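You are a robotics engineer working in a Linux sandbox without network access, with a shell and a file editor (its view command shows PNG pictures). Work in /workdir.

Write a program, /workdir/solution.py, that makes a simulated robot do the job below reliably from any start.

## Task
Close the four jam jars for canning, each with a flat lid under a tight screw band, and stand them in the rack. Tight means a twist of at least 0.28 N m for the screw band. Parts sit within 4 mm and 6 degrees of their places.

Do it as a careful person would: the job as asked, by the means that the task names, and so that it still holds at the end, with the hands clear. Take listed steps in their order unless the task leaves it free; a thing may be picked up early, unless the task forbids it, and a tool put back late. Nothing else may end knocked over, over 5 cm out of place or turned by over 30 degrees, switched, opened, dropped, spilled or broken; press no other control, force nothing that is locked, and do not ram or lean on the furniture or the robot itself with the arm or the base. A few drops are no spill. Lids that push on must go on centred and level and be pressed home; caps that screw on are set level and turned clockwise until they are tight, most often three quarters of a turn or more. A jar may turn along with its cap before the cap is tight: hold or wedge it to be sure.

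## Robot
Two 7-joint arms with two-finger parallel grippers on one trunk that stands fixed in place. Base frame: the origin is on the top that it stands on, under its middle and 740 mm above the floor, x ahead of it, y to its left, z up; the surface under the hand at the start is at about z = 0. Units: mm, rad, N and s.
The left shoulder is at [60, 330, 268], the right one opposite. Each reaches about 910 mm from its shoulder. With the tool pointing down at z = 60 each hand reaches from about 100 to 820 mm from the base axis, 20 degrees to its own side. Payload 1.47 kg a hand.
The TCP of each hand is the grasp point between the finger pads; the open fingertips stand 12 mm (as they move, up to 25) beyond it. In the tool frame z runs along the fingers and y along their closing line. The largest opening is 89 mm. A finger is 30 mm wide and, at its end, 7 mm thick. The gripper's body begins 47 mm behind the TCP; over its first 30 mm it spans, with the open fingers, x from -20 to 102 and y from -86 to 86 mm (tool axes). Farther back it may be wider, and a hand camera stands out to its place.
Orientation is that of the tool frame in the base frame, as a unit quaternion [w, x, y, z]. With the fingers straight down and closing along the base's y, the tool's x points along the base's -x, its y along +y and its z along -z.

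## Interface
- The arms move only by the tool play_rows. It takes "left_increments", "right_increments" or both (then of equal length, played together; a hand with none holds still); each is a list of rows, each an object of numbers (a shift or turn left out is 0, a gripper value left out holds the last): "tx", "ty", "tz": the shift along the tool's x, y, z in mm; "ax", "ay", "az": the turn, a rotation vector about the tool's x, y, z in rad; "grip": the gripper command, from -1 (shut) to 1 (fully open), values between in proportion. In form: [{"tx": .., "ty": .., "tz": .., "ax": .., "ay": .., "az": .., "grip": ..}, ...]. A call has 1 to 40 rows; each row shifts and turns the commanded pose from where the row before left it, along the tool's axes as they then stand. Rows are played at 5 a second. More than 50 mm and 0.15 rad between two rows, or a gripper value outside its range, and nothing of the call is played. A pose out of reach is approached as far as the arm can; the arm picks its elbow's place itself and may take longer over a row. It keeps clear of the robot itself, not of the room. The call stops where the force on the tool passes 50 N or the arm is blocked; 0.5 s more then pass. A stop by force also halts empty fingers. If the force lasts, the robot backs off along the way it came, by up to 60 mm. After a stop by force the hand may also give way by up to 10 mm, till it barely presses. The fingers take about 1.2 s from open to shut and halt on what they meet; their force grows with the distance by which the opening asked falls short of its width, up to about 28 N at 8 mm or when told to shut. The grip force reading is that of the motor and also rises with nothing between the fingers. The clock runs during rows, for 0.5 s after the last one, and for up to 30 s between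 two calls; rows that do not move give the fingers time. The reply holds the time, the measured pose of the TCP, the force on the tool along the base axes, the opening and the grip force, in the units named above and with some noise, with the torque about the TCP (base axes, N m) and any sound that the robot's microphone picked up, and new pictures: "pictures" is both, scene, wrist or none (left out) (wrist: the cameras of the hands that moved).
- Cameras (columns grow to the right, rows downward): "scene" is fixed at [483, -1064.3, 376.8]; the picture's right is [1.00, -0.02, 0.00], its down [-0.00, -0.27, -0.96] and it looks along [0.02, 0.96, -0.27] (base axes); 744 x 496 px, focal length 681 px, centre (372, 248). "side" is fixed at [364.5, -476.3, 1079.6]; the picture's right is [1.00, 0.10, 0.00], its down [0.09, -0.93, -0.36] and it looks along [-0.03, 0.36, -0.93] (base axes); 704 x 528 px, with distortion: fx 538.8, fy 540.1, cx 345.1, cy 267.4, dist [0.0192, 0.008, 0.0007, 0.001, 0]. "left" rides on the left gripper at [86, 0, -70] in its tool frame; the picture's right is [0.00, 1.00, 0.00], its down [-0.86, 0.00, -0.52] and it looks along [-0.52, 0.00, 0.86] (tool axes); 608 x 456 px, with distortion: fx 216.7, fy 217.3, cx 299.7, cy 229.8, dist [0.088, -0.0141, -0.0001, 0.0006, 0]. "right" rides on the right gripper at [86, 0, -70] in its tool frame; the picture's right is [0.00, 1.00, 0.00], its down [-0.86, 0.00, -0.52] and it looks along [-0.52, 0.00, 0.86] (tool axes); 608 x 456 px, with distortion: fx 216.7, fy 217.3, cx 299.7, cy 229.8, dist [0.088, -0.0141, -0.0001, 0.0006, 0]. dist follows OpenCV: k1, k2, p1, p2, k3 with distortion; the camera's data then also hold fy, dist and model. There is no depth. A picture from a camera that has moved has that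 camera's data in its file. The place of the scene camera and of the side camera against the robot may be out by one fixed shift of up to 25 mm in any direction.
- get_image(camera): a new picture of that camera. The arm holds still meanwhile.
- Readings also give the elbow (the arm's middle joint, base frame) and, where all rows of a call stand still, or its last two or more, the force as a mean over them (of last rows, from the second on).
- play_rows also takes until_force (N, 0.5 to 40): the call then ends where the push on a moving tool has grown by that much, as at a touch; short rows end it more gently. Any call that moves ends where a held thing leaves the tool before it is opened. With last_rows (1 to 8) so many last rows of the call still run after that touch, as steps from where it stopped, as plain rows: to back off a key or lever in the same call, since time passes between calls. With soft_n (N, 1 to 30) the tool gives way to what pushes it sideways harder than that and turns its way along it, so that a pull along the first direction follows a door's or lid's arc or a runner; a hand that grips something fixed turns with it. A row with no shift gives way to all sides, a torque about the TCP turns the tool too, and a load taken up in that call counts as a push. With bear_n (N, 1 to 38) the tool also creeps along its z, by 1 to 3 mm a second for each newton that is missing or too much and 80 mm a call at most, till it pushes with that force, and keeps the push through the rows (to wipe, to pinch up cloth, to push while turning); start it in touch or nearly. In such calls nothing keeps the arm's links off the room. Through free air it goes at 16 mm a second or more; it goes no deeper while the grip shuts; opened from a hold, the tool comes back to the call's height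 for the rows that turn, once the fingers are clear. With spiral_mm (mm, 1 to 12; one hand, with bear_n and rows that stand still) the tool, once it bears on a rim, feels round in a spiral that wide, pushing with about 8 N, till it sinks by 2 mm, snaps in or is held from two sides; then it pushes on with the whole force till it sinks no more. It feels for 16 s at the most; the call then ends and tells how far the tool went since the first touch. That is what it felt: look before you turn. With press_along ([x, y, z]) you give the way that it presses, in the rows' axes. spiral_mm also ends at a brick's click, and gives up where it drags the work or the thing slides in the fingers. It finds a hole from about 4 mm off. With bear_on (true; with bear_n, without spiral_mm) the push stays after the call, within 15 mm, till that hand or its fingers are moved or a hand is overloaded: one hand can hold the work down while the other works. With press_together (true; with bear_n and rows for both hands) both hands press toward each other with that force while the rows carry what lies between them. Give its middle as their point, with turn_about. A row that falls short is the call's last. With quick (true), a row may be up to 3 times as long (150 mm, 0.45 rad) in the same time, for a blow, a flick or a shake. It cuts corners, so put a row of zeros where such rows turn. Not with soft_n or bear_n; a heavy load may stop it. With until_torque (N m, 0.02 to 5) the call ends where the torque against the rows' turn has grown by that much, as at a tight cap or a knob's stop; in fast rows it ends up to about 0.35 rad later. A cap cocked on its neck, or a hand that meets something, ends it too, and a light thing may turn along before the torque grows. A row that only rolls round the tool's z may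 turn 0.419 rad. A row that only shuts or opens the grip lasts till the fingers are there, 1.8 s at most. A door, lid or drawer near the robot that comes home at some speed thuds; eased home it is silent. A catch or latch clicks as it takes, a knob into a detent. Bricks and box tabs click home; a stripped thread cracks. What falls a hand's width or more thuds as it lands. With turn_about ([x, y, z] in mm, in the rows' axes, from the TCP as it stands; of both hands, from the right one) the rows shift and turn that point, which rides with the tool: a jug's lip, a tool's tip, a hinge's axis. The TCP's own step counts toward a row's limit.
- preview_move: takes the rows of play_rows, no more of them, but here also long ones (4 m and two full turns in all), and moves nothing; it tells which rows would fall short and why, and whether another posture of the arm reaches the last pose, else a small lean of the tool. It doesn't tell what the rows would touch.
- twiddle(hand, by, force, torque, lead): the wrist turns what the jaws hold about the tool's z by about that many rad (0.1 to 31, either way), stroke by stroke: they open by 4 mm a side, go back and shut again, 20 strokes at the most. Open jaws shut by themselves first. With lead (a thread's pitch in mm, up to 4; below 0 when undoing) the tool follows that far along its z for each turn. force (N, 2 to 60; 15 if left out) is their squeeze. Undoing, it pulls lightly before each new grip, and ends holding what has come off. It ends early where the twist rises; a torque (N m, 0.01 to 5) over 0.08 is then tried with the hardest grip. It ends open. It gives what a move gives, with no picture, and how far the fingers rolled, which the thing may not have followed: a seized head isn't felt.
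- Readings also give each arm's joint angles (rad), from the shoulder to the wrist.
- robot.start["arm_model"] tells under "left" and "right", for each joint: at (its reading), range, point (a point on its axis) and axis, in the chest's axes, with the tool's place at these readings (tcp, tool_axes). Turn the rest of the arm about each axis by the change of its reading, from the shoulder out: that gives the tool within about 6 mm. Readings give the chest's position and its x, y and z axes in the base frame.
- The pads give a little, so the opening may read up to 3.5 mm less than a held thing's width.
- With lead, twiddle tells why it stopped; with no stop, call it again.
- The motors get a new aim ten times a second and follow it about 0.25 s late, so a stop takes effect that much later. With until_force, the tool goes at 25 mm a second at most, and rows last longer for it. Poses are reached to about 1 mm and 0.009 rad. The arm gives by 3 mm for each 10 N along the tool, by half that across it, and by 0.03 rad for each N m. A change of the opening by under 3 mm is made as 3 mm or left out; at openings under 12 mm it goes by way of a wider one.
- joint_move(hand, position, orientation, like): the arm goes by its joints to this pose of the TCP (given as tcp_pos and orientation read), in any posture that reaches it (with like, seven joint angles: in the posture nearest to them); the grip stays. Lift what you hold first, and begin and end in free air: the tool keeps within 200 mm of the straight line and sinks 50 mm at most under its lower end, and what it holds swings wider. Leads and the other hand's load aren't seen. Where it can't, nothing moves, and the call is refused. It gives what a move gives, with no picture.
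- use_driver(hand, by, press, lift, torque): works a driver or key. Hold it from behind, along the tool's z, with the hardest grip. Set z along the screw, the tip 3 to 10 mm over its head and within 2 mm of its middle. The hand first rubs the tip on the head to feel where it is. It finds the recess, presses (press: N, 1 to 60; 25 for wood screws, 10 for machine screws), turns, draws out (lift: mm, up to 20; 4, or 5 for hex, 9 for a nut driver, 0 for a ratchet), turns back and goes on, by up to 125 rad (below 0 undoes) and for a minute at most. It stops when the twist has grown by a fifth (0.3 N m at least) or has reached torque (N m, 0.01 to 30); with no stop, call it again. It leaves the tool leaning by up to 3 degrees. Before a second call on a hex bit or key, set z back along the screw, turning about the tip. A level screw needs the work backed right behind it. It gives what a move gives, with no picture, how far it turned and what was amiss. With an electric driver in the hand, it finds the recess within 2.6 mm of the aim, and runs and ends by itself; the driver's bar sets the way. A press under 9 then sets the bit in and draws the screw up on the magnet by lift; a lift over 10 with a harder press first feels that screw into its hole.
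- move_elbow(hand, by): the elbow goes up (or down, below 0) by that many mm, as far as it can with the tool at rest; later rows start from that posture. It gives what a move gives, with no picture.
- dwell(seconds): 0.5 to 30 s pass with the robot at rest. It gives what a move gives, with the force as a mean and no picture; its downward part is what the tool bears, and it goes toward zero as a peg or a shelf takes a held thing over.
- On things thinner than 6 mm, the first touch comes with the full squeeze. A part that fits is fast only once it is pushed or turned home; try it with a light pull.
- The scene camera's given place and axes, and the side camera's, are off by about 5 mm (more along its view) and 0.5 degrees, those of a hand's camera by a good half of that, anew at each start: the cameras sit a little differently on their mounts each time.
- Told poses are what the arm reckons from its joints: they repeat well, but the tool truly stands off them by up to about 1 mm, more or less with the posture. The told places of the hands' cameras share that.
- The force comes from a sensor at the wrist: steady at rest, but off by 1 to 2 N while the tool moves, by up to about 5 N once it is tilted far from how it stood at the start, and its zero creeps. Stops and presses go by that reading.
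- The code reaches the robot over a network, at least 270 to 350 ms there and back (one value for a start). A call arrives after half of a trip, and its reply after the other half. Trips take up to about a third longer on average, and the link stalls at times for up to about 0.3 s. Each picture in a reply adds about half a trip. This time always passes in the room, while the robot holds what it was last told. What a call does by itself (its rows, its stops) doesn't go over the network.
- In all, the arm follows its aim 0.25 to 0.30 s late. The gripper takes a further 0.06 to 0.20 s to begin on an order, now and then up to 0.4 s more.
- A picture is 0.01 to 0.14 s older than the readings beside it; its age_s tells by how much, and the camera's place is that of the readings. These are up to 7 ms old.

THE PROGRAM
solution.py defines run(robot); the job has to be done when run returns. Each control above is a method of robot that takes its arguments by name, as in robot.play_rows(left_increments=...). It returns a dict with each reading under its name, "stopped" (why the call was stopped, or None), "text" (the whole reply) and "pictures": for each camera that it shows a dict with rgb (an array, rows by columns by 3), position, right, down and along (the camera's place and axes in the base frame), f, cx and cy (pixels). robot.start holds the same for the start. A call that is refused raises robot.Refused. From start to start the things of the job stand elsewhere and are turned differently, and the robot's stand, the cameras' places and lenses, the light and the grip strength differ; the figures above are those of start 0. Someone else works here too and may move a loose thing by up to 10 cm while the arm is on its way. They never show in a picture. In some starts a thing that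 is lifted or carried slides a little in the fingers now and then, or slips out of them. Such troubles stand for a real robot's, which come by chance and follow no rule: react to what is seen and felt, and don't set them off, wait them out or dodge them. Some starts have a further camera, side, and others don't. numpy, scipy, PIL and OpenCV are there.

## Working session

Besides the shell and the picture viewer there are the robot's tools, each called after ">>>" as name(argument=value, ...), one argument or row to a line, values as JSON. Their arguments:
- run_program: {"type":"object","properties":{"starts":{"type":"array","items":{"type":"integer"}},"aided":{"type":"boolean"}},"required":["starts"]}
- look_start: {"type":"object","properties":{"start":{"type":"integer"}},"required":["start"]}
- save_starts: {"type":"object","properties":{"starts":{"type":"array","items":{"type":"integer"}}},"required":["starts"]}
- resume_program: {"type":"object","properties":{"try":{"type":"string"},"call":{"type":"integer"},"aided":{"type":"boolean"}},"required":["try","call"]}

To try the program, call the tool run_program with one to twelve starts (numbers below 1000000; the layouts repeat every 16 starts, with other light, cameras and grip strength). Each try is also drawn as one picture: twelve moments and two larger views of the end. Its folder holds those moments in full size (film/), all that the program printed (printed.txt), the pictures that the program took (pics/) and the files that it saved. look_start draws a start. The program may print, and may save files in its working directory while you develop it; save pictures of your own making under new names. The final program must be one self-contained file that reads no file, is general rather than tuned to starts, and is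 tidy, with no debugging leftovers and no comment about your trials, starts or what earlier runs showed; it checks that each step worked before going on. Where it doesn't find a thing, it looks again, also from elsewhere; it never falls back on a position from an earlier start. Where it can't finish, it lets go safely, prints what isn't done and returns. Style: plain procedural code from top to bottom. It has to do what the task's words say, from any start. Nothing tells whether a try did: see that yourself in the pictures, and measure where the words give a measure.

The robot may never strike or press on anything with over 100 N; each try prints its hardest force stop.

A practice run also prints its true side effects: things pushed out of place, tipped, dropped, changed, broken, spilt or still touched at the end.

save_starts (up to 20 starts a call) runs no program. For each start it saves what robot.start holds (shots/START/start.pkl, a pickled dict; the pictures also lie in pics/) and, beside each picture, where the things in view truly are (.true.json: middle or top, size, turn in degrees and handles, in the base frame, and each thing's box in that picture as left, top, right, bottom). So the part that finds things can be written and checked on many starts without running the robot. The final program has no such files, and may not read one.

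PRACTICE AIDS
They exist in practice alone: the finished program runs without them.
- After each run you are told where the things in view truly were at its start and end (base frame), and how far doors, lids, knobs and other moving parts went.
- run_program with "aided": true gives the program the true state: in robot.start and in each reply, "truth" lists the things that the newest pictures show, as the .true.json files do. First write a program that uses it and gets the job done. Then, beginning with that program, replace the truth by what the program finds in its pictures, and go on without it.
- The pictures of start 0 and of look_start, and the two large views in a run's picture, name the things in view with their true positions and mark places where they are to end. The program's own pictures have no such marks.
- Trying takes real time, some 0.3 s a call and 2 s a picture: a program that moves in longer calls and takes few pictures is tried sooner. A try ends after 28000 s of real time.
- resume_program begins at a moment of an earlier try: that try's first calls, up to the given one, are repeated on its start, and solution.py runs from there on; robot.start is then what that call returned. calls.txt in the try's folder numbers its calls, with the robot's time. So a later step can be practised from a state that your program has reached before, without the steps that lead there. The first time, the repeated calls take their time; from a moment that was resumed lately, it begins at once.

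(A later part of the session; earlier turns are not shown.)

View /workdir/view/m.png

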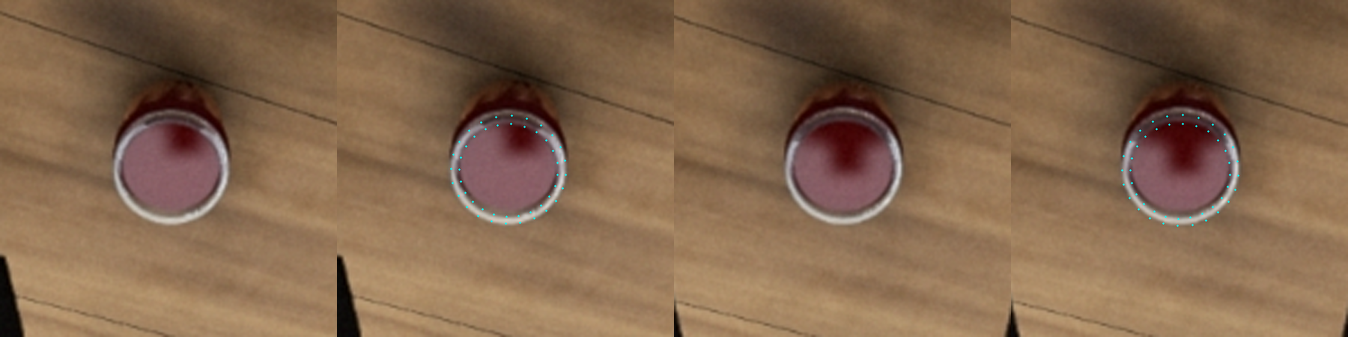

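```bash
cd /workdir && ls parts dev && wc -l parts/* && cat parts/p10_head.py parts/p15_read.py parts/p20_kin.py
```

```text
dev:
aided.py
build.py
cam.py
carve.py
ed.py
fake.py
kin.py
lib0.py
log.py
mkprobe.py
mont.py
mot0.py
mounts007.pkl
off.py
plan_view.py
probe.py
sh.sh
t_col.py
t_drift.py
t_geo.py
t_hold.py
t_inhand.py
t_inhand2.py
t_look.py
t_probe.py
t_rack.py
t_room.py
t_spot.py
t_stock.py
t_trace.py

parts:
p10_head.py
p15_read.py
p20_kin.py
p25_clear.py
p30_move.py
p40_cam.py
p45_room.py
p50_rack.py
p55_things.py
p58_look.py
p59_survey.py
p60_handle.py
p70_job.py
p90_run.py
  150 parts/p10_head.py
   26 parts/p15_read.py
  145 parts/p20_kin.py
  199 parts/p25_clear.py
   92 parts/p30_move.py
  127 parts/p40_cam.py
   51 parts/p45_room.py
   80 parts/p50_rack.py
   56 parts/p55_things.py
   98 parts/p58_look.py
  156 parts/p59_survey.py
  230 parts/p60_handle.py
  244 parts/p70_job.py
   79 parts/p90_run.py
 1733 total
"""Close four jam jars with flat lids and screw bands and stand them in the rack.

The hand cameras find the things. Each jar gets a lid and then a band, which is
run down while the jar stands on the table. One hand then lifts the jar by its
band into the other hand, twists the band tight and lowers the jar into the rack.
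Lengths are in mm, angles in rad, forces in N and torques in N m.
"""
import itertools

import cv2
import numpy as np
from scipy import ndimage
from scipy.optimize import least_squares
from scipy.sparse.csgraph import dijkstra
from scipy.spatial import Delaunay
from scipy.spatial.distance import cdist
from scipy.spatial.transform import Rotation

HANDS = ("left", "right")
OTHER = {"left": "right", "right": "left"}
MIRROR = {"left": -1.0, "right": 1.0}
UP = np.array([0.0, 0.0, 1.0])
FULL_OPENING = 89.0
ARM_GAP = 16.0

# For each kind of thing: its size, how far its top lies beyond the TCP when
# it is held, and the openings that take it in and that hold it.
RADIUS = {"jar": 29.0, "lid": 26.5, "band": 30.5}
HEIGHT = {"jar": 76.0, "lid": 5.0, "band": 14.5}
DEPTH = {"jar": -26.0, "lid": 17.0, "band": 8.5}
OPEN = {"jar": 76.0, "lid": 70.0, "band": 76.0}
SHUT = {"jar": 0.0, "lid": 50.0, "band": 0.0}
# Heights of a lid's top and a band's top.
LID_ON_STAND, LID_ON_JAR, BAND_ON_JAR, BAND_HOME = 25.0, 78.3, 85.5, 80.5
PITCH, TIGHT, JAR_WEIGHT = 4.7, 0.28, 2.3
# The TCP's height when a thing is carried, the longest turn in one go, and
# how far below its top the second hand holds a jar.
HOVER = {"jar": 200.0, "lid": 135.0, "band": 135.0}
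STROKE = 4.8
HOLD_BELOW = 48.5
# How far a thing that has caught on its way down is shifted toward the side on which it rests.
NUDGE = {"jar": -2.0, "lid": -1.0, "band": 1.3}
# The greatest tilt of a band in the fingers that can be put right on the way.
SLIGHT = 0.15

# The rims that show in a picture: the mix of colours that falls outward across
# each, its radius, and how far below the top its near and its far half lie.
# Then the share of them that has to fit.
RIMS = {"jar": (((-1, 0, 1), 26.0, 8.5, 2.0), ((1, 0, -1), 22.3, 0.0, 3.5)),
        "lid": (((-1, 2, -1), 26.55, 2.0, 0.0),),
        "band": (((-1, 0, 1), 30.25, 1.4, 0.6), ((1, 0, -1), 22.0, 0.6, 0.9))}
SURE = {"jar": 0.4, "lid": 0.55, "band": 0.55}
# How much a level thing in the fingers seems to be tilted, as the camera sees its rounded edge aslant.
SEEMING_TILT = {"lid": 0.009, "band": -0.01}
# The colour that marks a thing, and rings (weight, depth below the top, inner
# and outer radius) in which that colour speaks for it or against it.
MARKS = {"jar": ("jam", ((0.4, 9, 0, 22), (0.3, 35, 0, 22), (0.35, 62, 0, 22), (-0.5, 9, 31, 40))),
         "lid": ("gold", ((1.0, 0, 0, 24), (-1.0, 0, 29, 35))),
         "band": ("steel", ((1.0, 0, 23.5, 28.5), (-0.7, 0, 0, 18), (-0.7, 0, 34, 40)))}

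# The rack's rings and the dark dots in them, from the middle of its plate; its handles lie along x.
RINGS = 45.0 * np.array([[1, 1, 0], [-1, 1, 0], [-1, -1, 0], [1, -1, 0]])
DOTS = (RINGS[:, None] + RINGS * 12 / 45).reshape(-1, 3) + 8.0 * UP
PLATE_TOP, RING_TOP = 8.0, 40.0

# How far a jar has come, and the height of its top then.
BARE, LIDDED, BANDED, TIGHTENED, RACKED = range(5)
JAR_TOPS = (HEIGHT["jar"], LID_ON_JAR, BAND_HOME + 2, BAND_HOME, BAND_HOME + PLATE_TOP)
NEXT_PART = {BARE: "lid", LIDDED: "band"}
# Places from which the left hand surveys the table; the right one uses their mirror images.
LOOKOUTS = ((230, 140), (560, 220), (330, 400), (680, 60), (170, 100), (420, 60), (540, 420), (250, 220), (600, 160))
# How many steps may go wrong, and how often the whole table is searched in vain, before the job is given up.
PATIENCE, SEARCHES = 24, 3

# Capsules (link, end, end, radius) round the right arm with all joints at zero,
# from its shoulder. The left arm is its mirror image.
ARM_CAPSULES = (
    (0, (0, 0, -250), (0, 0, -20), 55), (0, (-75, 0, -245), (-75, 0, -245), 25),
    (2, (0, -10, 0), (0, 72, 0), 52), (2, (0, 75, 50), (0, 75, 105), 50),
    (3, (0, 5, 105), (0, 0, 225), 52), (3, (52, 25, 293), (52, -70, 293), 52),
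    (4, (12, -66, 335), (-25, -62, 375), 46), (4, (-25, 0, 380), (-25, 0, 485), 44),
    (5, (-25, -35, 510), (-25, -72, 580), 34), (5, (-25, -62, 635), (-25, 15, 635), 44),
    (6, (-60, 0, 640), (-95, 0, 630), 47), (6, (-101, 0, 670), (-101, 0, 735), 41),
)
# Postures that are tried, as a swing of the elbow and a roll of the forearm.
USUAL = ((0.0, 0.0), (0.6, 0.0), (-0.6, 0.0))
UNUSUAL = ((1.0, 0.0), (-1.0, 0.0), (0.0, 2.7), (0.0, -2.7), (0.6, 2.4), (-0.6, -2.4), (0.4, -2.6), (-0.4, 2.6))
JOINT_WEIGHTS = np.array([1, 1, 1, 1, 0.6, 0.6, 0.3])
# The camera post that stands between the arms.
POST_CAPSULES = (
    (0, (0, 0, 15), (0, 0, 50), 47), (0, (-15, 0, 120), (-190, 0, 760), 23),
    (0, (-85, -20, 94), (48, -15, 94), 18), (0, (-85, 20, 94), (48, 15, 94), 18),
)
# Corners of the leaflet's sheet: along its foot, toward its back, up.
SHEET = np.array([[-210, -96, 0], [210, -96, 0], [210, 38, 265], [-210, 38, 265]], float)

state = {}
chance = np.random.default_rng(0)


class Trouble(Exception):
    """A step did not work out as planned."""


# ---------------------------------------------------------------- geometry

def wrap(angle):
    return (angle + np.pi) % (2 * np.pi) - np.pi


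def heading(angle):
    angle = np.asarray(angle, float)
    return np.stack([np.cos(angle), np.sin(angle), np.zeros_like(angle)], -1)


def bearing(vector):
    return np.arctan2(vector[..., 1], vector[..., 0])


def length(vector):
    return np.linalg.norm(vector, axis=-1)


def apart(a, b):
    """Level distance between places."""
    return length((a - b)[..., :2])


def at_height(place, z):
    return np.array([place[0], place[1], z], float)


def turn(rotation_vector):
    return Rotation.from_rotvec(rotation_vector).as_matrix()


def turn_vector(axes):
    return Rotation.from_matrix(axes).as_rotvec()


def tool_down(yaw, lean=0.0, toward=0.0):
    """Tool axes with the camera on the side yaw and the fingers leaning toward a bearing."""
    x = heading(yaw)
    return turn(lean * np.cross(heading(toward), UP)) @ np.stack([x, np.cross(x, UP), -UP], 1)


def tip_length(opening):
    """How far the fingertips stand beyond the TCP; they swing on links of 55 mm."""
    return np.sqrt(55.0 ** 2 - (35.5 - (FULL_OPENING - opening) / 2) ** 2) - 30.0


# ---------------------------------------------------------------- readings

def call(control, **arguments):
    """Use one of the robot's controls and keep its readings."""
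    reply = getattr(state["robot"], control)(**arguments)
    if "left_tcp_pos" in reply:
        state["reading"] = reply
    return reply


def place_of(hand):
    return np.array(state["reading"][hand + "_tcp_pos"], float)


def axes_of(hand):
    return Rotation.from_quat(np.roll(state["reading"][hand + "_orientation"], -1)).as_matrix()


def joints(hand):
    return np.array(state["reading"][hand + "_joint angles"], float)


def opening_of(hand):
    return min(state["reading"][hand + "_gripper_width"], FULL_OPENING)


# ---------------------------------------------------------------- arm model

def link_motions(points, axes, angles):
    """Turn and shift of each link, from the base out, for each row of joint angles."""
    spin = np.tile(np.eye(3), (len(angles), 1, 1))
    shift = np.zeros((len(angles), 3))
    motions = [(spin, shift)]
    for point, axis, angle in zip(points, axes, angles.T):
        step = turn(angle[:, None] * axis)
        shift = shift + np.einsum("nij,nj->ni", spin, point - step @ point)
        spin = spin @ step
        motions.append((spin, shift))
    return motions


def string_balls(capsules):
    """Rows of (link, x, y, z, radius) that fill the capsules."""
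    balls = []
    for link, a, b, radius in capsules:
        count = int(np.ceil(length(np.subtract(a, b)) / radius)) + 1
        balls += [(link, *middle, radius) for middle in np.linspace(a, b, count)]
    return np.array(balls)


def read_arm(start, hand):
    """The arm's joints, tool and links as they stand with all joints at zero."""
    model = start["arm_model"][hand]
    chest = np.array(start["chest position"])
    points = np.array(model["point"]) + chest
    axes = np.array(model["axis"]) / length(np.array(model["axis"]))[:, None]
    motions = [(spin[0], shift[0]) for spin, shift in link_motions(points, axes, -np.array([model["at"]]))]
    spin, shift = motions[7]
    balls = string_balls(ARM_CAPSULES)
    balls[:, 1:4] = balls[:, 1:4] * [1, MIRROR[hand], 1] + points[0]
    return {
        "points": np.array([s @ point + t for (s, t), point in zip(motions, points)]),
        "axes": np.array([s @ axis for (s, _), axis in zip(motions, axes)]),
        "tcp": spin @ (np.array(model["tcp"]) + chest) + shift,
        "tool": turn(turn_vector(spin @ np.array(model["tool_axes"]).T)),
        "range": np.array(model["range"]),
        "shoulder": points[0],
        "balls": balls,
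    }


def forward(hand, angles):
    """TCP places, tool axes and link motions for rows of joint angles."""
    arm = state["arms"][hand]
    motions = link_motions(arm["points"], arm["axes"], np.atleast_2d(angles))
    spin, shift = motions[7]
    return spin @ arm["tcp"] + shift, spin @ arm["tool"], motions


def solve(hand, places, axes, seeds):
    """Joint angles near the seeds for the poses, and whether each of them reaches its pose."""
    arm = state["arms"][hand]
    angles = np.array(np.atleast_2d(seeds), float)
    lever = 300.0
    for _ in range(25):
        tcp, tool, motions = forward(hand, angles)
        error = np.hstack([(places - tcp) / lever, turn_vector(axes @ tool.transpose(0, 2, 1))])
        if np.abs(error).max() < 1e-4:
            break
        columns = []
        for (spin, shift), point, axis in zip(motions, arm["points"], arm["axes"]):
            along = spin @ axis
            columns.append(np.hstack([np.cross(along, tcp - spin @ point - shift) / lever, along]))
        jacobian = np.stack(columns, 2)
        square = jacobian @ jacobian.transpose(0, 2, 1) + 1e-3 * np.eye(6)
        step = (jacobian.transpose(0, 2, 1) @ np.linalg.solve(square, error[..., None]))[..., 0]
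        angles += step / np.maximum(1, np.abs(step).max(1, keepdims=True) / 0.3)
    return angles, np.abs(error).max(1) < 2e-3


def elbow_up(hand, places, axes, swings=0.0, rolls=0.0):
    """Postures that come close to the poses, as seeds: the elbow swung from straight up, the forearm rolled."""
    arm = state["arms"][hand]
    upper, fore = arm["points"][3] - arm["points"][1], arm["points"][5] - arm["points"][3]
    offset, _, tool_length = np.abs(arm["tcp"] - arm["points"][5])
    side = np.sign(np.cos(rolls))
    offset = side * offset
    wrist = places - tool_length * axes[:, :, 2] - arm["shoulder"]
    out = heading(bearing(wrist))
    pitch = np.arctan2((axes[:, :, 2] * out).sum(1), -axes[:, 2, 2]).clip(-0.7, 1.4)
    radius, height = length(wrist[:, :2]) - offset * np.cos(pitch), wrist[:, 2] - offset * np.sin(pitch)
    a, b, c = length(upper), length(fore), np.hypot(radius, height)
    rise = np.arccos(np.clip((a * a + c * c - b * b) / (2 * a * c), -1, 1))
    bend = np.arccos(np.clip((c * c - a * a - b * b) / (2 * a * b), -1, 1))
    angles = np.zeros((len(places), 7))
    angles[:, 0] = MIRROR[hand] * bearing(wrist) - 0.7 * swings
    angles[:, 2], angles[:, 4] = swings, rolls - 0.4 * swings
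    angles[:, 1] = np.arctan2(radius, height) - rise - np.arctan2(upper[0], upper[2])
    angles[:, 3] = bend + np.arctan2(upper[0], upper[2]) - np.arctan2(fore[0], fore[2])
    angles[:, 5] = side * (np.pi - pitch - angles[:, 1] - angles[:, 3])
    rest = forward(hand, angles)[1].transpose(0, 2, 1) @ axes
    angles[:, 6] = MIRROR[hand] * np.arctan2(rest[:, 1, 0] - rest[:, 0, 1], rest[:, 0, 0] + rest[:, 1, 1])
    return angles


def joint_room(hand, angles):
    """How far the postures are from a joint's end or from a stretched elbow."""
    low, high = state["arms"][hand]["range"].T
    return np.minimum(np.minimum(angles - low, high - angles).min(-1), angles[..., 3] - 0.55)


def hand_balls(opening):
    """Balls round the gripper and its camera, in tool axes."""
    half, tip = opening / 2, tip_length(opening)
    capsules = [(7, (3, -28, -66), (3, 28, -66), 27), (7, (0, -16, -110), (0, 16, -110), 38),
                (7, (91, 0, -77), (91, 0, -77), 21), (7, (50, 0, -112), (70, 0, -98), 13)]
    for side in (-1, 1):
        capsules += [(7, (-10, side * (half + 4), tip - 6), (10, side * (half + 4), tip - 6), 6),
                     (7, (-8, side * (half + 8), tip - 22), (8, side * (half + 8), tip - 22), 9),
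                     (7, (0, side * (half + 16), tip - 45), (0, side * (half + 34), tip - 73), 14),
                     (7, (-44, side * 9, -87), (-44, side * 9, -102), 21)]
    return string_balls(capsules)


def load_balls(hold):
    """Balls round the edges of a held thing, in tool axes. They count as link 8."""
    up = tool_down(0.0, hold["lean"])[2]
    across = np.cross([0, 1, 0], up)
    kind = hold["thing"]["kind"]
    size = 10.0 if kind == "jar" else 7.0
    ring = (RADIUS[kind] + 1 - size) * heading(np.arange(10) * np.pi / 5)[:, :2] @ [across, (0, 1, 0)]
    depths = (15, 42, BAND_HOME - size) if kind == "jar" else (HEIGHT[kind] / 2,)
    return np.array([(8, *(hold["offset"] - depth * up + point), size) for depth in depths for point in ring])


def arm_balls(hand, angles, opening, hold=None):
    """Middles, radii and link numbers of the balls round an arm and what it holds."""
    tcp, tool, motions = forward(hand, angles)
    links, gripper = state["arms"][hand]["balls"], hand_balls(opening)
    if hold:
        gripper = np.vstack([gripper, load_balls(hold)])
    middles = [links[links[:, 0] == link, 1:4] @ spin.transpose(0, 2, 1) + shift[:, None]
               for link, (spin, shift) in enumerate(motions)]
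    middles.append(gripper[:, 1:4] @ tool.transpose(0, 2, 1) + tcp[:, None])
    balls = np.vstack([links, gripper])
    return np.concatenate(middles, 1), balls[:, 4], balls[:, 0]


def balls_now(hand):
    return arm_balls(hand, joints(hand), opening_of(hand), state["holds"][hand])
```

```bash
cd /workdir && cat parts/p25_clear.py parts/p30_move.py
```

```text
# ---------------------------------------------------------------- what is known of the things

def new_thing(kind, top, found=True):
    """The record of a thing. For a jar, skew is how far its lid lies off its middle."""
    return {"kind": kind, "stage": BARE, "top": top, "found": found, "skew": np.zeros(3), "askew": False,
            "fails": 0, "shifts": 0}


def forget(thing):
    state["things"] = [known for known in state["things"] if known is not thing]


def lying(kind=None):
    """The things, of one kind or of all, that have been found and are in neither hand."""
    return [thing for thing in state["things"] if kind in (None, thing["kind"]) and thing["found"]
            and not any(hold and hold["thing"] is thing for hold in state["holds"].values())]


def missing():
    return [thing for thing in state["things"] if not thing["found"]]


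def racked():
    return [jar for jar in lying("jar") if jar["stage"] == RACKED]


# ---------------------------------------------------------------- keeping clear

def seen_from(pose, points):
    """Coordinates of points in the axes of a body that stands at (x, y, yaw)."""
    offset = points - at_height(pose, 0)
    return offset @ heading(pose[2]), offset @ heading(pose[2] + np.pi / 2), offset[..., 2]


def beyond(*gaps):
    return np.sqrt(sum(np.maximum(gap, 0) ** 2 for gap in gaps))


def clutter_gap(points, visited=None):
    """Distance of points from all that stands on the table, but for the thing at the visited place."""
    x, y, z = seen_from(state["leaflet"], points)
    slope = (SHEET[3] - SHEET[0]) / length(SHEET[3] - SHEET[0])
    in_front = slope[1] * z - slope[2] * (y - SHEET[0, 1])
    gaps = [beyond(np.abs(x) - SHEET[1, 0], np.max([in_front, np.abs(y) + SHEET[0, 1], z - SHEET[2, 2]], 0)) - 12]
    if state["rack"] is not None:
        x, y, z = seen_from(state["rack"], points)
        gaps += [beyond(np.abs(x) - 80, np.abs(y) - 80, z - RING_TOP), beyond(np.abs(x) - 115, np.abs(y) - 33, z - 53)]
    drums = [(thing["top"], RADIUS[thing["kind"]]) for thing in lying() + missing()] + state["stands"]
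    gaps += [beyond(apart(points, top) - radius, points[..., 2] - top[2])
             for top, radius in drums if visited is None or apart(top, visited) > 20]
    return np.min(gaps, 0)


def ball_gap(middles, radii, other_middles, other_radii):
    """For each posture, the least distance between its balls and a fixed set of balls."""
    gaps = cdist(middles.reshape(-1, 3), other_middles.reshape(-1, 3)).reshape(*middles.shape[:2], -1, len(other_radii))
    return ((gaps - other_radii).min((2, 3)) - radii).min(1)


def clearances(hand, angles, opening, hold, other, visited=None):
    """For each posture, its room toward the things, wall, table, own links, post, other arm and joint ends."""
    middles, radii, links = arm_balls(hand, angles, opening, hold)
    outer, inner = links >= 6, links <= 3
    own = length(middles[:, outer, None] - middles[:, None, inner]) - radii[outer, None] - radii[inner]
    middles, radii, links = middles[:, links > 0], radii[links > 0], links[links > 0]
    margins = np.where(links < 7, 4.0, 0.0)
    lifted = (radii > 10) | (visited is None)
    normal, distance = state["wall"]
    return np.stack([(clutter_gap(middles, visited) - radii - margins).min(1),
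                     (distance - middles @ normal - radii - 3 * (4 - margins)).min(1),
                     (middles[..., 2] - radii)[:, lifted].min(1),
                     own.min((1, 2)) - 15,
                     ball_gap(middles, radii + 2 * margins, state["post"][:, 1:4], state["post"][:, 4]),
                     ball_gap(middles, radii, *other[:2]) - ARM_GAP,
                     150 * (joint_room(hand, np.atleast_2d(angles)) - 0.04)], 1)


def crowding(rooms):
    return 60 * np.exp(-rooms.clip(-20) / 10).sum(-1)


def ways_through(hand, stages, other, visited=None, variants=USUAL):
    """Clear ways through stages (places, axes, opening, hold) that each offer the same choices.

    A way is a choice with the arm's posture at each stage. The best way comes first.
    """
    places, axes = stages[0][:2]
    choices = np.tile(np.arange(len(places)), len(variants))
    seeds = elbow_up(hand, places[choices], axes[choices], *np.repeat(variants, len(places), 0).T)
    postures, rooms = seeds[:, None], np.full((len(choices), 1), np.inf)
    keep = length(places - 247 * axes[:, :, 2] - state["arms"][hand]["shoulder"])[choices] < 740
    for places, axes, opening, hold in stages:
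        choices, postures, rooms = choices[keep], postures[keep], rooms[keep]
        if not len(choices):
            return []
        angles, keep = solve(hand, places[choices], axes[choices], postures[:, -1])
        postures = np.concatenate([postures, angles[:, None]], 1)
        rooms = np.minimum(rooms, clearances(hand, angles, opening, hold, other, visited))
        keep &= rooms.min(1) > 0
    first = postures[:, 1]
    costs = (crowding(rooms) + np.abs(postures[:, 1:, [2, 4]]).max(1) @ [3, 6] + np.abs(first[:, 6])
             + 2 * np.abs(first - joints(hand)).max(1))
    return [{"choice": choices[k], "postures": postures[k, 1:], "room": rooms[k].min(), "cost": costs[k]}
            for k in np.argsort(costs) if keep[k]]


def upright(hand, places, rolls):
    """Postures with the tool straight down and the camera turned by rolls from outward, and which are in reach."""
    yaws = bearing(places - state["arms"][hand]["shoulder"]) + rolls
    axes = np.array([tool_down(yaw) for yaw in yaws])
    return solve(hand, places, axes, elbow_up(hand, places, axes))


def waypoints(hand, ends, other):
    """Clear postures above the two ends of a route and spread over the table."""
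    places, axes, _ = forward(hand, ends)
    shifts = np.array([(x, y, z) for x, y in ((0, 0), (110, 0), (-110, 0), (0, 110), (0, -110)) for z in (50, 130, 230)])
    near, reached = solve(hand, (places[:, None] + shifts).reshape(-1, 3), axes.repeat(len(shifts), 0),
                          ends.repeat(len(shifts), 0))
    fan = np.array([at_height(state["arms"][hand]["shoulder"] + radius * heading(angle), z)
                    for radius in (280, 400, 530) for angle in np.arange(-1.6, 1.7, 0.4) for z in (240, 400)])
    wide, wide_reached = upright(hand, fan, 0.0)
    wide[:, 6] = np.resize([*ends[:, 6], ends[:, 6].mean(), 0, ends[:, 6].mean()], len(wide))
    postures = np.vstack([near[reached], wide[wide_reached]])
    return postures[clearances(hand, postures, opening_of(hand), state["holds"][hand], other).min(1) > 14]


def leg_is_clear(hand, ends, other, route_ends=None):
    """Whether a joint move keeps its distance, stays near the straight line and carries a jar upright."""
    hold = state["holds"][hand]
    count = int(length((ends[1] - ends[0]) * [30, 30, 20, 20, 12, 12, 6])) + 4
    angles = np.linspace(*ends, count)
    places, axes, _ = forward(hand, angles)
    if (length(places - np.linspace(places[0], places[-1], count)).max() > 170
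            or places[:, 2].min() < places[[0, -1], 2].min() - 35
            or hold and hold["thing"]["kind"] == "jar" and (axes[:, 2] @ axes[0, 2]).min() < 0.99):
        return False
    rooms = clearances(hand, np.vstack([ends if route_ends is None else route_ends, angles]), opening_of(hand), hold, other)
    return (rooms > np.minimum(12, rooms[:2].min(0) - 2)).all()


def feelers(hand, ends, other):
    """Postures reached by short clear moves out from the two ends of a route, till the two sets meet."""
    trees = [[ends[0]], [ends[1]]]
    for _ in range(700):
        aim = chance.uniform(ends.min(0) - 0.6, ends.max(0) + 0.6)
        for tree in trees:
            near = min(tree, key=lambda posture: length((posture - aim) * JOINT_WEIGHTS))
            for posture in np.linspace(near, aim, int(length((aim - near) * JOINT_WEIGHTS) / 0.35) + 2)[1:]:
                if not leg_is_clear(hand, np.array([near, posture]), other, ends):
                    break
                near = posture
                tree.append(near)
            met, aim = length(near - aim) < 1e-6, near
        if met:
            return np.vstack(trees)
        trees.reverse()
    return ends[:0]


def find_route(hand, start, goal, other, barred=()):
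    """Postures that lead to the goal by clear joint moves, leaving out legs that were refused, or None."""
    ends = np.array([start, goal])
    for cramped in (False, True):
        between = feelers(hand, ends, other) if cramped else waypoints(hand, ends, other)
        nodes = np.vstack([ends, between])
        costs = cdist(nodes * JOINT_WEIGHTS, nodes * JOINT_WEIGHTS) ** (1 + cramped) + 0.5
        for a, b in barred:
            costs[np.ix_(length(nodes - a) < 0.3, length(nodes - b) < 0.3)] = np.inf
        tested = set()
        while len(tested) < 300:
            before = dijkstra(costs, indices=0, return_predecessors=True)[1]
            route = [1]
            while route[0] > 0:
                route.insert(0, before[route[0]])
            if route[0] < 0:
                break
            legs = set(zip(route, route[1:])) - tested
            if not legs:
                return nodes[route[1:]]
            tested |= legs
            for a, b in legs:
                if not leg_is_clear(hand, nodes[[a, b]], other, ends):
                    costs[a, b] = np.inf
    return None


def find_rest(hand):
    """A folded posture in which the arm is out of the other's way."""
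    shoulder = state["arms"][hand]["shoulder"]
    places = np.array([at_height(shoulder + radius * heading(angle), z) for radius in (230, 280)
                       for angle in np.arange(-1.4, 1.5, 0.1) for z in (340, 420)])
    angles, reached = upright(hand, places, 0.0)
    base = state["arms"][OTHER[hand]]["balls"][:1]
    rooms = clearances(hand, angles, FULL_OPENING, None, (base[:, 1:4], base[:, 4]))
    merit = 0.2 * places[:, 2] - 0.1 * places[:, 0] - np.abs(places[:, 1] - 1.45 * shoulder[1]) - 2 * crowding(rooms)
    return angles[np.where(reached, merit, -np.inf).argmax()]


# ---------------------------------------------------------------- moving

def settle(hand, reply, place, axes):
    """Note the pose from which the hand's next rows start, and see that its load is still there."""
    arrived = not reply["stopped"] and length(place_of(hand) - place) < 8
    state["aims"][hand] = (place, axes) if arrived else (place_of(hand), axes_of(hand))
    hold = state["holds"][hand]
    if hold and abs(opening_of(hand) - hold["width"]) > 2.2:
        raise Trouble(f"the {hold['thing']['kind']} slipped in the {hand} hand")
    if not arrived and not reply["stopped"]:
        raise Trouble(f"the {hand} hand fell short")
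    return arrived


def rows_along(axes, shift, spin, count, pivot):
    """Rows that shift a point of the tool evenly while the tool turns about it."""
    swing = pivot - turn(spin / count) @ pivot
    steps = [(*((axes @ turn(spin * k / count)).T @ shift / count + swing), *(spin / count)) for k in range(count)]
    return [dict(zip(("tx", "ty", "tz", "ax", "ay", "az"), map(float, step))) for step in steps]


def slide(hand, place, axes=None, step=30.0, **stops):
    """Move the tool in a straight line. False where it is stopped on the way."""
    start, start_axes = state["aims"][hand]
    axes = start_axes if axes is None else axes
    spin = turn_vector(start_axes.T @ axes)
    count = min(int(max(length(place - start) / step, length(spin) / 0.12)) + 1, 40)
    rows = rows_along(start_axes, place - start, spin, count, np.zeros(3))
    return settle(hand, call("play_rows", **{hand + "_increments": rows}, **stops), place, axes)


def glide(hand, place, axes=None, step=30.0):
    """Move the tool in a straight line on which nothing should be in its way."""
    if not slide(hand, place, axes, step):
        raise Trouble(f"the {hand} hand was stopped on its way")


def rise(hand, z, step=20.0):
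    place = state["aims"][hand][0]
    if place[2] < z - 1:
        glide(hand, at_height(place, z), step=step)


def screw(hand, angle, sink, step, pivot, **stops):
    """Roll the tool clockwise about a point while it sinks. False where it is stopped on the way."""
    (place, axes), pivot = state["aims"][hand], pivot * [1, 0, 0]
    rows = rows_along(axes, -sink * UP, angle * UP, min(int(np.ceil(abs(angle) / step)), 40), pivot)
    reply = call("play_rows", **{hand + "_increments": rows}, **stops)
    end = axes @ turn(angle * UP)
    return settle(hand, reply, place - sink * UP + axes @ pivot - end @ pivot, end)


def grip(hand, opening):
    """Drive the fingers toward an opening and give the one that they reach."""
    call("play_rows", **{hand + "_increments": [{"grip": float(2 * opening / FULL_OPENING - 1)}]})
    return opening_of(hand)


def travel(hand, goal):
    """Take the arm to a posture by joint moves that keep clear of everything. False where there is no way."""
    barred = []
    if np.abs(joints(hand) - goal).max() < 0.05 and length(forward(hand, goal)[0][0] - state["aims"][hand][0]) < 1:
        return True
    while len(barred) < 2:
        route = find_route(hand, joints(hand), goal, balls_now(OTHER[hand]), barred)
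        if route is None:
            break
        try:
            for posture in route:
                places, axes, _ = forward(hand, posture)
                reply = call("joint_move", hand=hand, position=places[0].tolist(), like=posture.tolist(),
                             orientation=np.roll(Rotation.from_matrix(axes[0]).as_quat(), 1).tolist())
                if not settle(hand, reply, places[0], axes[0]):
                    raise Trouble(f"the {hand} arm was stopped on its way")
            return True
        except state["robot"].Refused:
            barred.append((joints(hand), posture))
    return False


def rest(hand):
    """Fold an arm out of the way; the other one makes room first where it has to."""
    if np.abs(joints(hand) - state["rests"][hand]).max() > 0.15 and not travel(hand, state["rests"][hand]):
        if not all(travel(arm, state["rests"][arm]) for arm in (OTHER[hand], hand)):
            raise Trouble(f"the {hand} arm cannot get out of the way")


def resting(hand):
    """The balls round an arm in its folded posture."""
    return arm_balls(hand, state["rests"][hand], FULL_OPENING)
```

```bash
cd /workdir && cat parts/p40_cam.py parts/p45_room.py parts/p50_rack.py parts/p55_things.py
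```

```text
# ---------------------------------------------------------------- pictures

def project(picture, points):
    """Pixel places of points; those that the lens cannot show land far outside."""
    local = (points - picture["position"]) @ picture["axes"]
    depth = np.maximum(local[..., 2], 1e-6)
    x, y = local[..., 0] / depth, local[..., 1] / depth
    square = x * x + y * y
    k1, k2, p1, p2, k3 = picture.get("dist", np.zeros(5))
    gain = 1 + square * (k1 + square * (k2 + square * k3))
    column = picture["cx"] + picture["f"] * (x * gain + 2 * p1 * x * y + p2 * (square + 2 * x * x))
    row = picture["cy"] + picture["fy"] * (y * gain + 2 * p2 * x * y + p1 * (square + 2 * y * y))
    return np.where((square < 3.5)[..., None], np.stack([column, row], -1), -1e4)


def sample(image, pixels):
    """Values of a float image at pixel places; not a number outside it."""
    grid = pixels.reshape(-1, pixels.shape[-2], 2).astype(np.float32)
    values = [cv2.remap(image, part, None, cv2.INTER_LINEAR, borderValue=(np.nan,) * 4)
              for part in np.array_split(grid, len(grid) // 30000 + 1)]
    return np.concatenate(values).reshape(pixels.shape[:-1] + image.shape[2:])


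def ramp(values, zero, one):
    return np.clip((values - zero) / (one - zero), 0, 1)


def cover(mask, picture, points):
    """Clear the mask where the convex body through the points shows in the picture."""
    pixels = project(picture, points).reshape(-1, 2)
    pixels = pixels[pixels[:, 0] > -9e3]
    if len(pixels) > 2:
        cv2.fillConvexPoly(mask, cv2.convexHull(pixels.astype(np.int32)), 0)


def clear_of_robot(picture):
    """Mask of the pixels that show neither the robot nor what it holds."""
    mask = np.ones(picture["rgb"].shape[:2], np.uint8)
    bodies = [(state["post"][:, 1:4], state["post"][:, 4])]
    for hand in HANDS:
        middles, radii, links = balls_now(hand)
        bodies.append((middles[0], radii))
        cover(mask, picture, middles[0, links == 8])
    rays = np.array([ray for ray in itertools.product((-1, 0, 1), repeat=3) if any(ray)], float)
    rays /= length(rays)[:, None]
    for middles, radii in bodies:
        for middle, radius in zip(middles, radii):
            if length(middle - picture["position"]) > radius + 25:
                cover(mask, picture, middle + (1.05 * radius + 3) * rays)
    return mask


def develop(raw, camera):
    """A picture with its colours as log ratios against those of the table's wood."""
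    picture = dict(raw, camera=camera, fy=raw.get("fy", raw["f"]))
    picture["told"] = (np.array(raw["position"]), np.stack([raw["right"], raw["down"], raw["along"]], 1))
    remount(picture, state["mounts"].get(camera, np.zeros(6)))
    picture["clear"] = clear_of_robot(picture)
    logs = np.log(cv2.GaussianBlur(raw["rgb"].astype(np.float32), (0, 0), 0.7) + 6)
    across = np.stack(np.meshgrid(np.arange(50, 750, 10), np.arange(-400, 400, 10), [0]), -1)[:, :, 0]
    table = sample(np.dstack([logs, picture["clear"]]), project(picture, across)).reshape(-1, 4)
    table = table[table[:, 3] == 1, :3]
    if len(table) < 100:
        table = logs[picture["clear"] > 0]
    red, blue = table[:, 0] - table[:, 1], table[:, 2] - table[:, 1]
    brown = (red > 0.14) & (red < 0.65) & (blue < -0.08)
    r, g, b = (logs - np.median(table[brown] if brown.sum() > 30 else table, 0)).transpose(2, 0, 1)
    red, yellow, warm = r - g, 2 * g - r - b, r - b
    picture.update(red=red, yellow=yellow, warm=warm, light=g, tones=np.exp(np.dstack([r, g, b])),
                   gold=ramp(yellow, 0.08, 0.18) * ramp(red, 0.02, -0.04), jam=ramp(yellow, -0.12, -0.25),
                   steel=ramp(warm, -0.2, -0.5) * ramp(np.abs(yellow + 0.03), 0.19, 0.1) * ramp(g, -0.7, -0.2))
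    return picture


def remount(picture, mount):
    """Correct the camera's told place by a shift and a turn in its own axes."""
    position, axes = picture["told"]
    picture["position"] = position + axes @ mount[:3]
    picture["axes"] = axes @ turn(mount[3:])


def masked(picture, image):
    return np.where(picture["clear"] > 0, image, np.nan).astype(np.float32)


def patch(middle, reach, cell):
    """A level square grid of points."""
    steps = np.arange(-reach, reach + cell / 2, cell)
    return middle + np.stack(np.meshgrid(steps, steps, [0.0]), -1)[:, :, 0]


def ring_mean(values, inner, outer):
    """For each cell of a grid, the mean over a ring round it; not a number where much of the ring is unseen."""
    radii = length(patch(0, int(outer), 1))
    ring = ((radii >= inner) & (radii <= outer)).astype(np.float32)
    total, seen = (cv2.filter2D(layer.astype(np.float32), -1, ring / ring.sum(), borderType=cv2.BORDER_CONSTANT)
                   for layer in (np.nan_to_num(values), np.isfinite(values)))
    return total / np.where(seen > 0.7, seen, np.nan)


def peaks(scores, least, spacing):
    """Cells of a grid whose score is the best far around, the highest first."""
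    scores = np.nan_to_num(scores) + 1e-6 * chance.random(scores.shape)
    cells = np.argwhere((scores > least) & (scores == ndimage.maximum_filter(scores, 2 * int(spacing) + 1)))
    return sorted(map(tuple, cells), key=lambda cell: -scores[cell])


def placed(poses, points):
    """Points of a body set down at each of the poses (x, y, yaw)."""
    x, y, yaw = np.moveaxis(np.asarray(poses, float)[..., None], -2, 0)
    u, v, w = points.T
    return np.stack([x + u * np.cos(yaw) - v * np.sin(yaw), y + u * np.sin(yaw) + v * np.cos(yaw), w + 0 * x], -1)


def climb(score, guess, steps, rounds):
    """Pattern search: the best parameters near a guess and their score."""
    pattern = np.array(list(itertools.product((0, -1, 1), repeat=len(steps)))) * steps
    for _ in range(8 * rounds):
        scores = score(guess + pattern)
        guess = guess + pattern[scores.argmax()]
        if scores.argmax() == 0:
            pattern, rounds = pattern / 2, rounds - 1
            if rounds == 0:
                break
    return guess, scores.max()


# ---------------------------------------------------------------- the room

def contrast(pictures, images, inside, outside):
    """Mean step of the images from points outside an outline to those inside, over all pictures."""
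    return sum(np.nan_to_num(sample(image, project(picture, inside)) - sample(image, project(picture, outside)))
               for picture, image in zip(pictures, images)).mean(-1)


def find_leaflet(pictures):
    """Pose of the standing leaflet, from the outline of its pale sheet."""
    paper = [masked(picture, ramp(picture["red"], -0.08, -0.17) * ramp(picture["yellow"], 0.2, 0.1)
                    * ramp(picture["warm"], -0.9, -0.7) * ramp(cv2.dilate(picture["light"], None), -0.35, 0.35))
             for picture in pictures]
    share = np.linspace(0.06, 0.94, 12)[:, None]
    outline = np.vstack([SHEET[k - 1] + share * (SHEET[k] - SHEET[k - 1]) for k in range(4)])
    inward = np.repeat([SHEET[k - 2] - SHEET[k - 1] for k in range(4)], len(share), 0)
    inward /= length(inward)[:, None]

    def score(poses, widths):
        return sum(contrast(pictures, paper, placed(poses, outline + width * inward),
                            placed(poses, (outline - width * inward).clip([-999, -999, 0])))
                   for width in widths) / len(widths)

    poses = np.array(list(itertools.product(range(150, 900, 25), range(-600, 601, 25), np.arange(-3.1, 3.1, 0.13))))
    poses = poses[(heading(poses[:, 2] + np.pi / 2)[:, :2] * (poses[:, :2] - [150, 0])).sum(1) > 100]
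    leads = poses[np.argsort(-score(poses, [25]))[:12]]
    return max((climb(lambda tried: score(tried, [5, 10, 18]), lead, [12, 12, 0.06], 3) for lead in leads),
               key=lambda fit: fit[1])[0]


def find_wall(pictures, leaflet):
    """Normal and distance of the table's back edge behind the leaflet, where the wall rises."""
    wood = [masked(picture, ramp(picture["red"], -0.22, -0.12) * ramp(picture["yellow"], 0.25, 0.15))
            for picture in pictures]
    line = np.linspace(-750, 750, 100)[:, None] * [1, 0, 0]
    poses = np.array([(*(leaflet[:2] + back * heading(leaflet[2] + skew + np.pi / 2)[:2]), leaflet[2] + skew)
                      for back in range(96, 232, 4) for skew in np.arange(-0.33, 0.34, 0.015)])
    scores = sum(contrast(pictures, wood, placed(poses, line - [0, width, 0]), placed(poses, line + [0, width, 0]))
                 for width in (8, 20, 40))
    x, y, yaw = poses[scores.argmax()]
    normal = heading(yaw + np.pi / 2)
    return normal, max(normal @ [x, y, 0] - 10, *(normal @ arm["shoulder"] + 140 for arm in state["arms"].values()))


def hide_leaflet(picture):
    """Keep the leaflet, whose drawings look like the things, out of the search."""
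    corners = np.vstack([SHEET, SHEET[:2] * [1, -1, 1]]) * 1.03
    edges = np.vstack([np.linspace(a, b, 12) for a, b in itertools.combinations(corners, 2)])
    cover(picture["clear"], picture, placed(state["leaflet"], edges))


# ---------------------------------------------------------------- the rack

def ring_top(ring):
    return placed(state["rack"], RINGS)[ring] + JAR_TOPS[RACKED] * UP


def drum(thing, margin):
    """Points on an upright drum round a thing, from its top down to the table."""
    rim = thing["top"] + (RADIUS[thing["kind"]] + margin) * heading(np.arange(0, 6.2, 0.4))
    return np.vstack([rim, rim * [1, 1, 0]])


def hide_jars(picture):
    """Keep the jars, which may stand in front of the rack's dots, out of the search for these."""
    for jar in lying("jar"):
        cover(picture["clear"], picture, drum(jar, 1.5))


def find_dots(picture, middle, reach):
    """Places, at the height of the rack's plate, of dark dots on steel."""
    grid = patch(at_height(middle, DOTS[0, 2]), reach, 1.0)
    pixels = project(picture, grid)
    light, steel = (sample(masked(picture, picture[name]), pixels) for name in ("light", "steel"))
    around = ring_mean(light, 6.5, 9.5)
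    dots = []
    for row, column in peaks((around - ring_mean(light, 0, 3.5)) * (ring_mean(steel, 6.5, 9.5) > 0.5), 0.6, 8):
        window = np.s_[max(row - 7, 0):row + 8, max(column - 7, 0):column + 8]
        dark = np.nan_to_num(ramp(np.exp(light[window] - around[row, column]), 0.65, 0.35))
        if dark.sum() > 15:
            dots.append(np.average(grid[window].reshape(-1, 3), 0, dark.ravel()))
    return np.reshape(dots, (-1, 3))


def fit_rack(picture, middle, reach):
    """The rack's pose in a picture with the pixel places and the numbers of its dots, or None."""
    dots = find_dots(picture, middle, reach)
    poses = []
    for a, b in np.argwhere(np.abs(cdist(dots, dots) - apart(DOTS[0], DOTS[1])) < 3):
        for k in range(4):
            yaw = bearing(dots[b] - dots[a]) - bearing(DOTS[(k + 1) % 4] - DOTS[k])
            poses.append([*(dots[a] - placed([0, 0, yaw], DOTS)[k])[:2], yaw])
    if not poses:
        return None
    poses = np.array(poses)
    poses[:, 2] = middle[2] + wrap(4 * (poses[:, 2] - middle[2])) / 4
    gaps = length(placed(poses, DOTS)[:, :, None] - dots)
    plate = project(picture, placed(poses, patch(PLATE_TOP * UP, 70, 14).reshape(-1, 3)))
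    wood = np.nan_to_num(sample(masked(picture, np.hypot(picture["red"], picture["yellow"]) < 0.1), plate)).mean(1)
    best = (ramp(gaps.min(2), 10, 3).sum(1) - 6 * wood - apart(poses, middle) / reach).argmax()
    numbers = np.flatnonzero(gaps[best].min(1) < 8)
    if len(numbers) < 3 or wood[best] > 0.25:
        return None
    dots = dots[gaps[best, numbers].argmin(1)]
    pose = least_squares(lambda tried: (placed(tried, DOTS[numbers]) - dots).ravel(), poses[best],
                         loss="soft_l1", f_scale=0.4, x_scale=[1, 1, 0.02]).x
    return {"pose": pose, "pixels": project(picture, dots), "numbers": numbers, "picture": picture}


def fit_mount(fits):
    """The correction to a camera's mount with which its views of the rack agree, the rack's pose and the error left."""
    def errors(tried):
        for fit in fits:
            remount(fit["picture"], tried[:6])
        return np.concatenate([*((project(fit["picture"], placed(tried[6:], DOTS[fit["numbers"]])) - fit["pixels"]).ravel()
                                 for fit in fits), 0.2 * tried[:6] / scales[:6]])

    scales = np.array([3, 3, 3, 0.006, 0.006, 0.006, 3, 3, 0.02])
    best = least_squares(errors, [0] * 6 + list(fits[0]["pose"]), loss="soft_l1", f_scale=0.25, x_scale=scales).x
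    return best[:6], best[6:], np.percentile(np.abs(errors(best)), 80)


def turn_to_handles(pictures, pose):
    """The rack's pose, a quarter turn on where that puts its wire handles along x."""
    wires = np.array(list(itertools.product((-113, 113), range(-24, 25, 4), [51.0])))
    poses = np.array([pose, pose + np.pi / 2 * UP])
    return poses[np.argmax(sum(np.nan_to_num(sample(masked(picture, cv2.dilate(picture["steel"], np.ones((5, 5)))),
                                                    project(picture, placed(poses, wires)))).sum(1)
                               for picture in pictures))]


# ---------------------------------------------------------------- jars, lids and bands

def edge_points(picture, kind, top, axes, reach):
    """Rays to the sharpest edges near a thing's expected rims, each with its rim's radius and depth."""
    spokes = heading(np.arange(0, 2 * np.pi, 0.08)) @ axes.T
    facing = (spokes * (picture["position"] - top - RADIUS[kind] * spokes)).sum(1) > 0
    steps, found = np.arange(-reach, reach + 0.01, 0.1), []
    for mix, radius, near, far in RIMS[kind]:
        depths = np.where(facing, near, far)
        points = top - depths[:, None, None] * axes[:, 2] + (radius + steps)[:, None] * spokes[:, None]
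        profiles = sample(picture["tones"], project(picture, points)) @ mix
        falls = np.nan_to_num(-ndimage.gaussian_filter1d(profiles, 5, order=1, mode="nearest"))
        rays = points[np.arange(len(spokes)), falls.argmax(1)] - picture["position"]
        found.append(np.column_stack([rays, np.full(len(rays), radius), depths])[falls.max(1) > 0.003])
    return np.vstack(found), len(RIMS[kind]) * len(spokes)


def trace(picture, kind, top, axes=np.eye(3), free=2):
    """Fit a thing's rims to a picture: its top, its axes and the share of the rims that fits.

    The first so many of x, y, z, the tilt about y and the tilt about x are free.
    """
    def errors(change):
        change = np.pad(change, (0, 5 - free))
        normal = (axes @ turn([change[4], change[3], 0]))[:, 2]
        middles = top + axes @ change[:3] - edges[:, 4:] * normal - picture["position"]
        return length(edges[:, :3] * (middles @ normal / (edges[:, :3] @ normal))[:, None] - middles) - edges[:, 3]

    for reach in (5.5, 3.0, 2.0):
        edges, count = edge_points(picture, kind, top, axes, reach)
        if len(edges) < count / 4:
            return top, axes, 0.0
        fit = least_squares(errors, np.zeros(free), loss="cauchy", f_scale=reach / 7, x_scale=[1, 1, 1, 0.03, 0.03][:free])
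        change = np.pad(fit.x, (0, 5 - free))
        top, axes = top + axes @ change[:3], axes @ turn([change[4], change[3], 0])
    return top, axes, (np.abs(fit.fun) < 0.7).sum() / count


def spot(pictures, kind, middle, reach, least, doubt=0.03):
    """Places at the height of middle at which the top of such a thing seems to be, with their scores.

    Steep views count most; where the views add up to less than doubt, the score is lowered.
    """
    cell, (colour, rings) = 3.0 if reach > 300 else 1.5, MARKS[kind]
    grid = patch(middle, reach, cell)
    total, weights = np.zeros((2, *grid.shape[:2]))
    for picture in pictures:
        image, rays = masked(picture, picture[colour]), picture["position"] - grid
        layers = {depth: sample(image, project(picture, grid - depth * UP)) for depth in {ring[1] for ring in rings}}
        scores = sum(share * ring_mean(layers[depth], inner / cell, outer / cell) for share, depth, inner, outer in rings)
        steepness = np.isfinite(scores) * (rays[..., 2] / length(rays)) ** 4
        total, weights = total + steepness * np.nan_to_num(scores), weights + steepness
    scores = total / np.maximum(weights, doubt)
    return [(grid[cell], scores[cell]) for cell in peaks(scores, least, 30 / cell)]
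```

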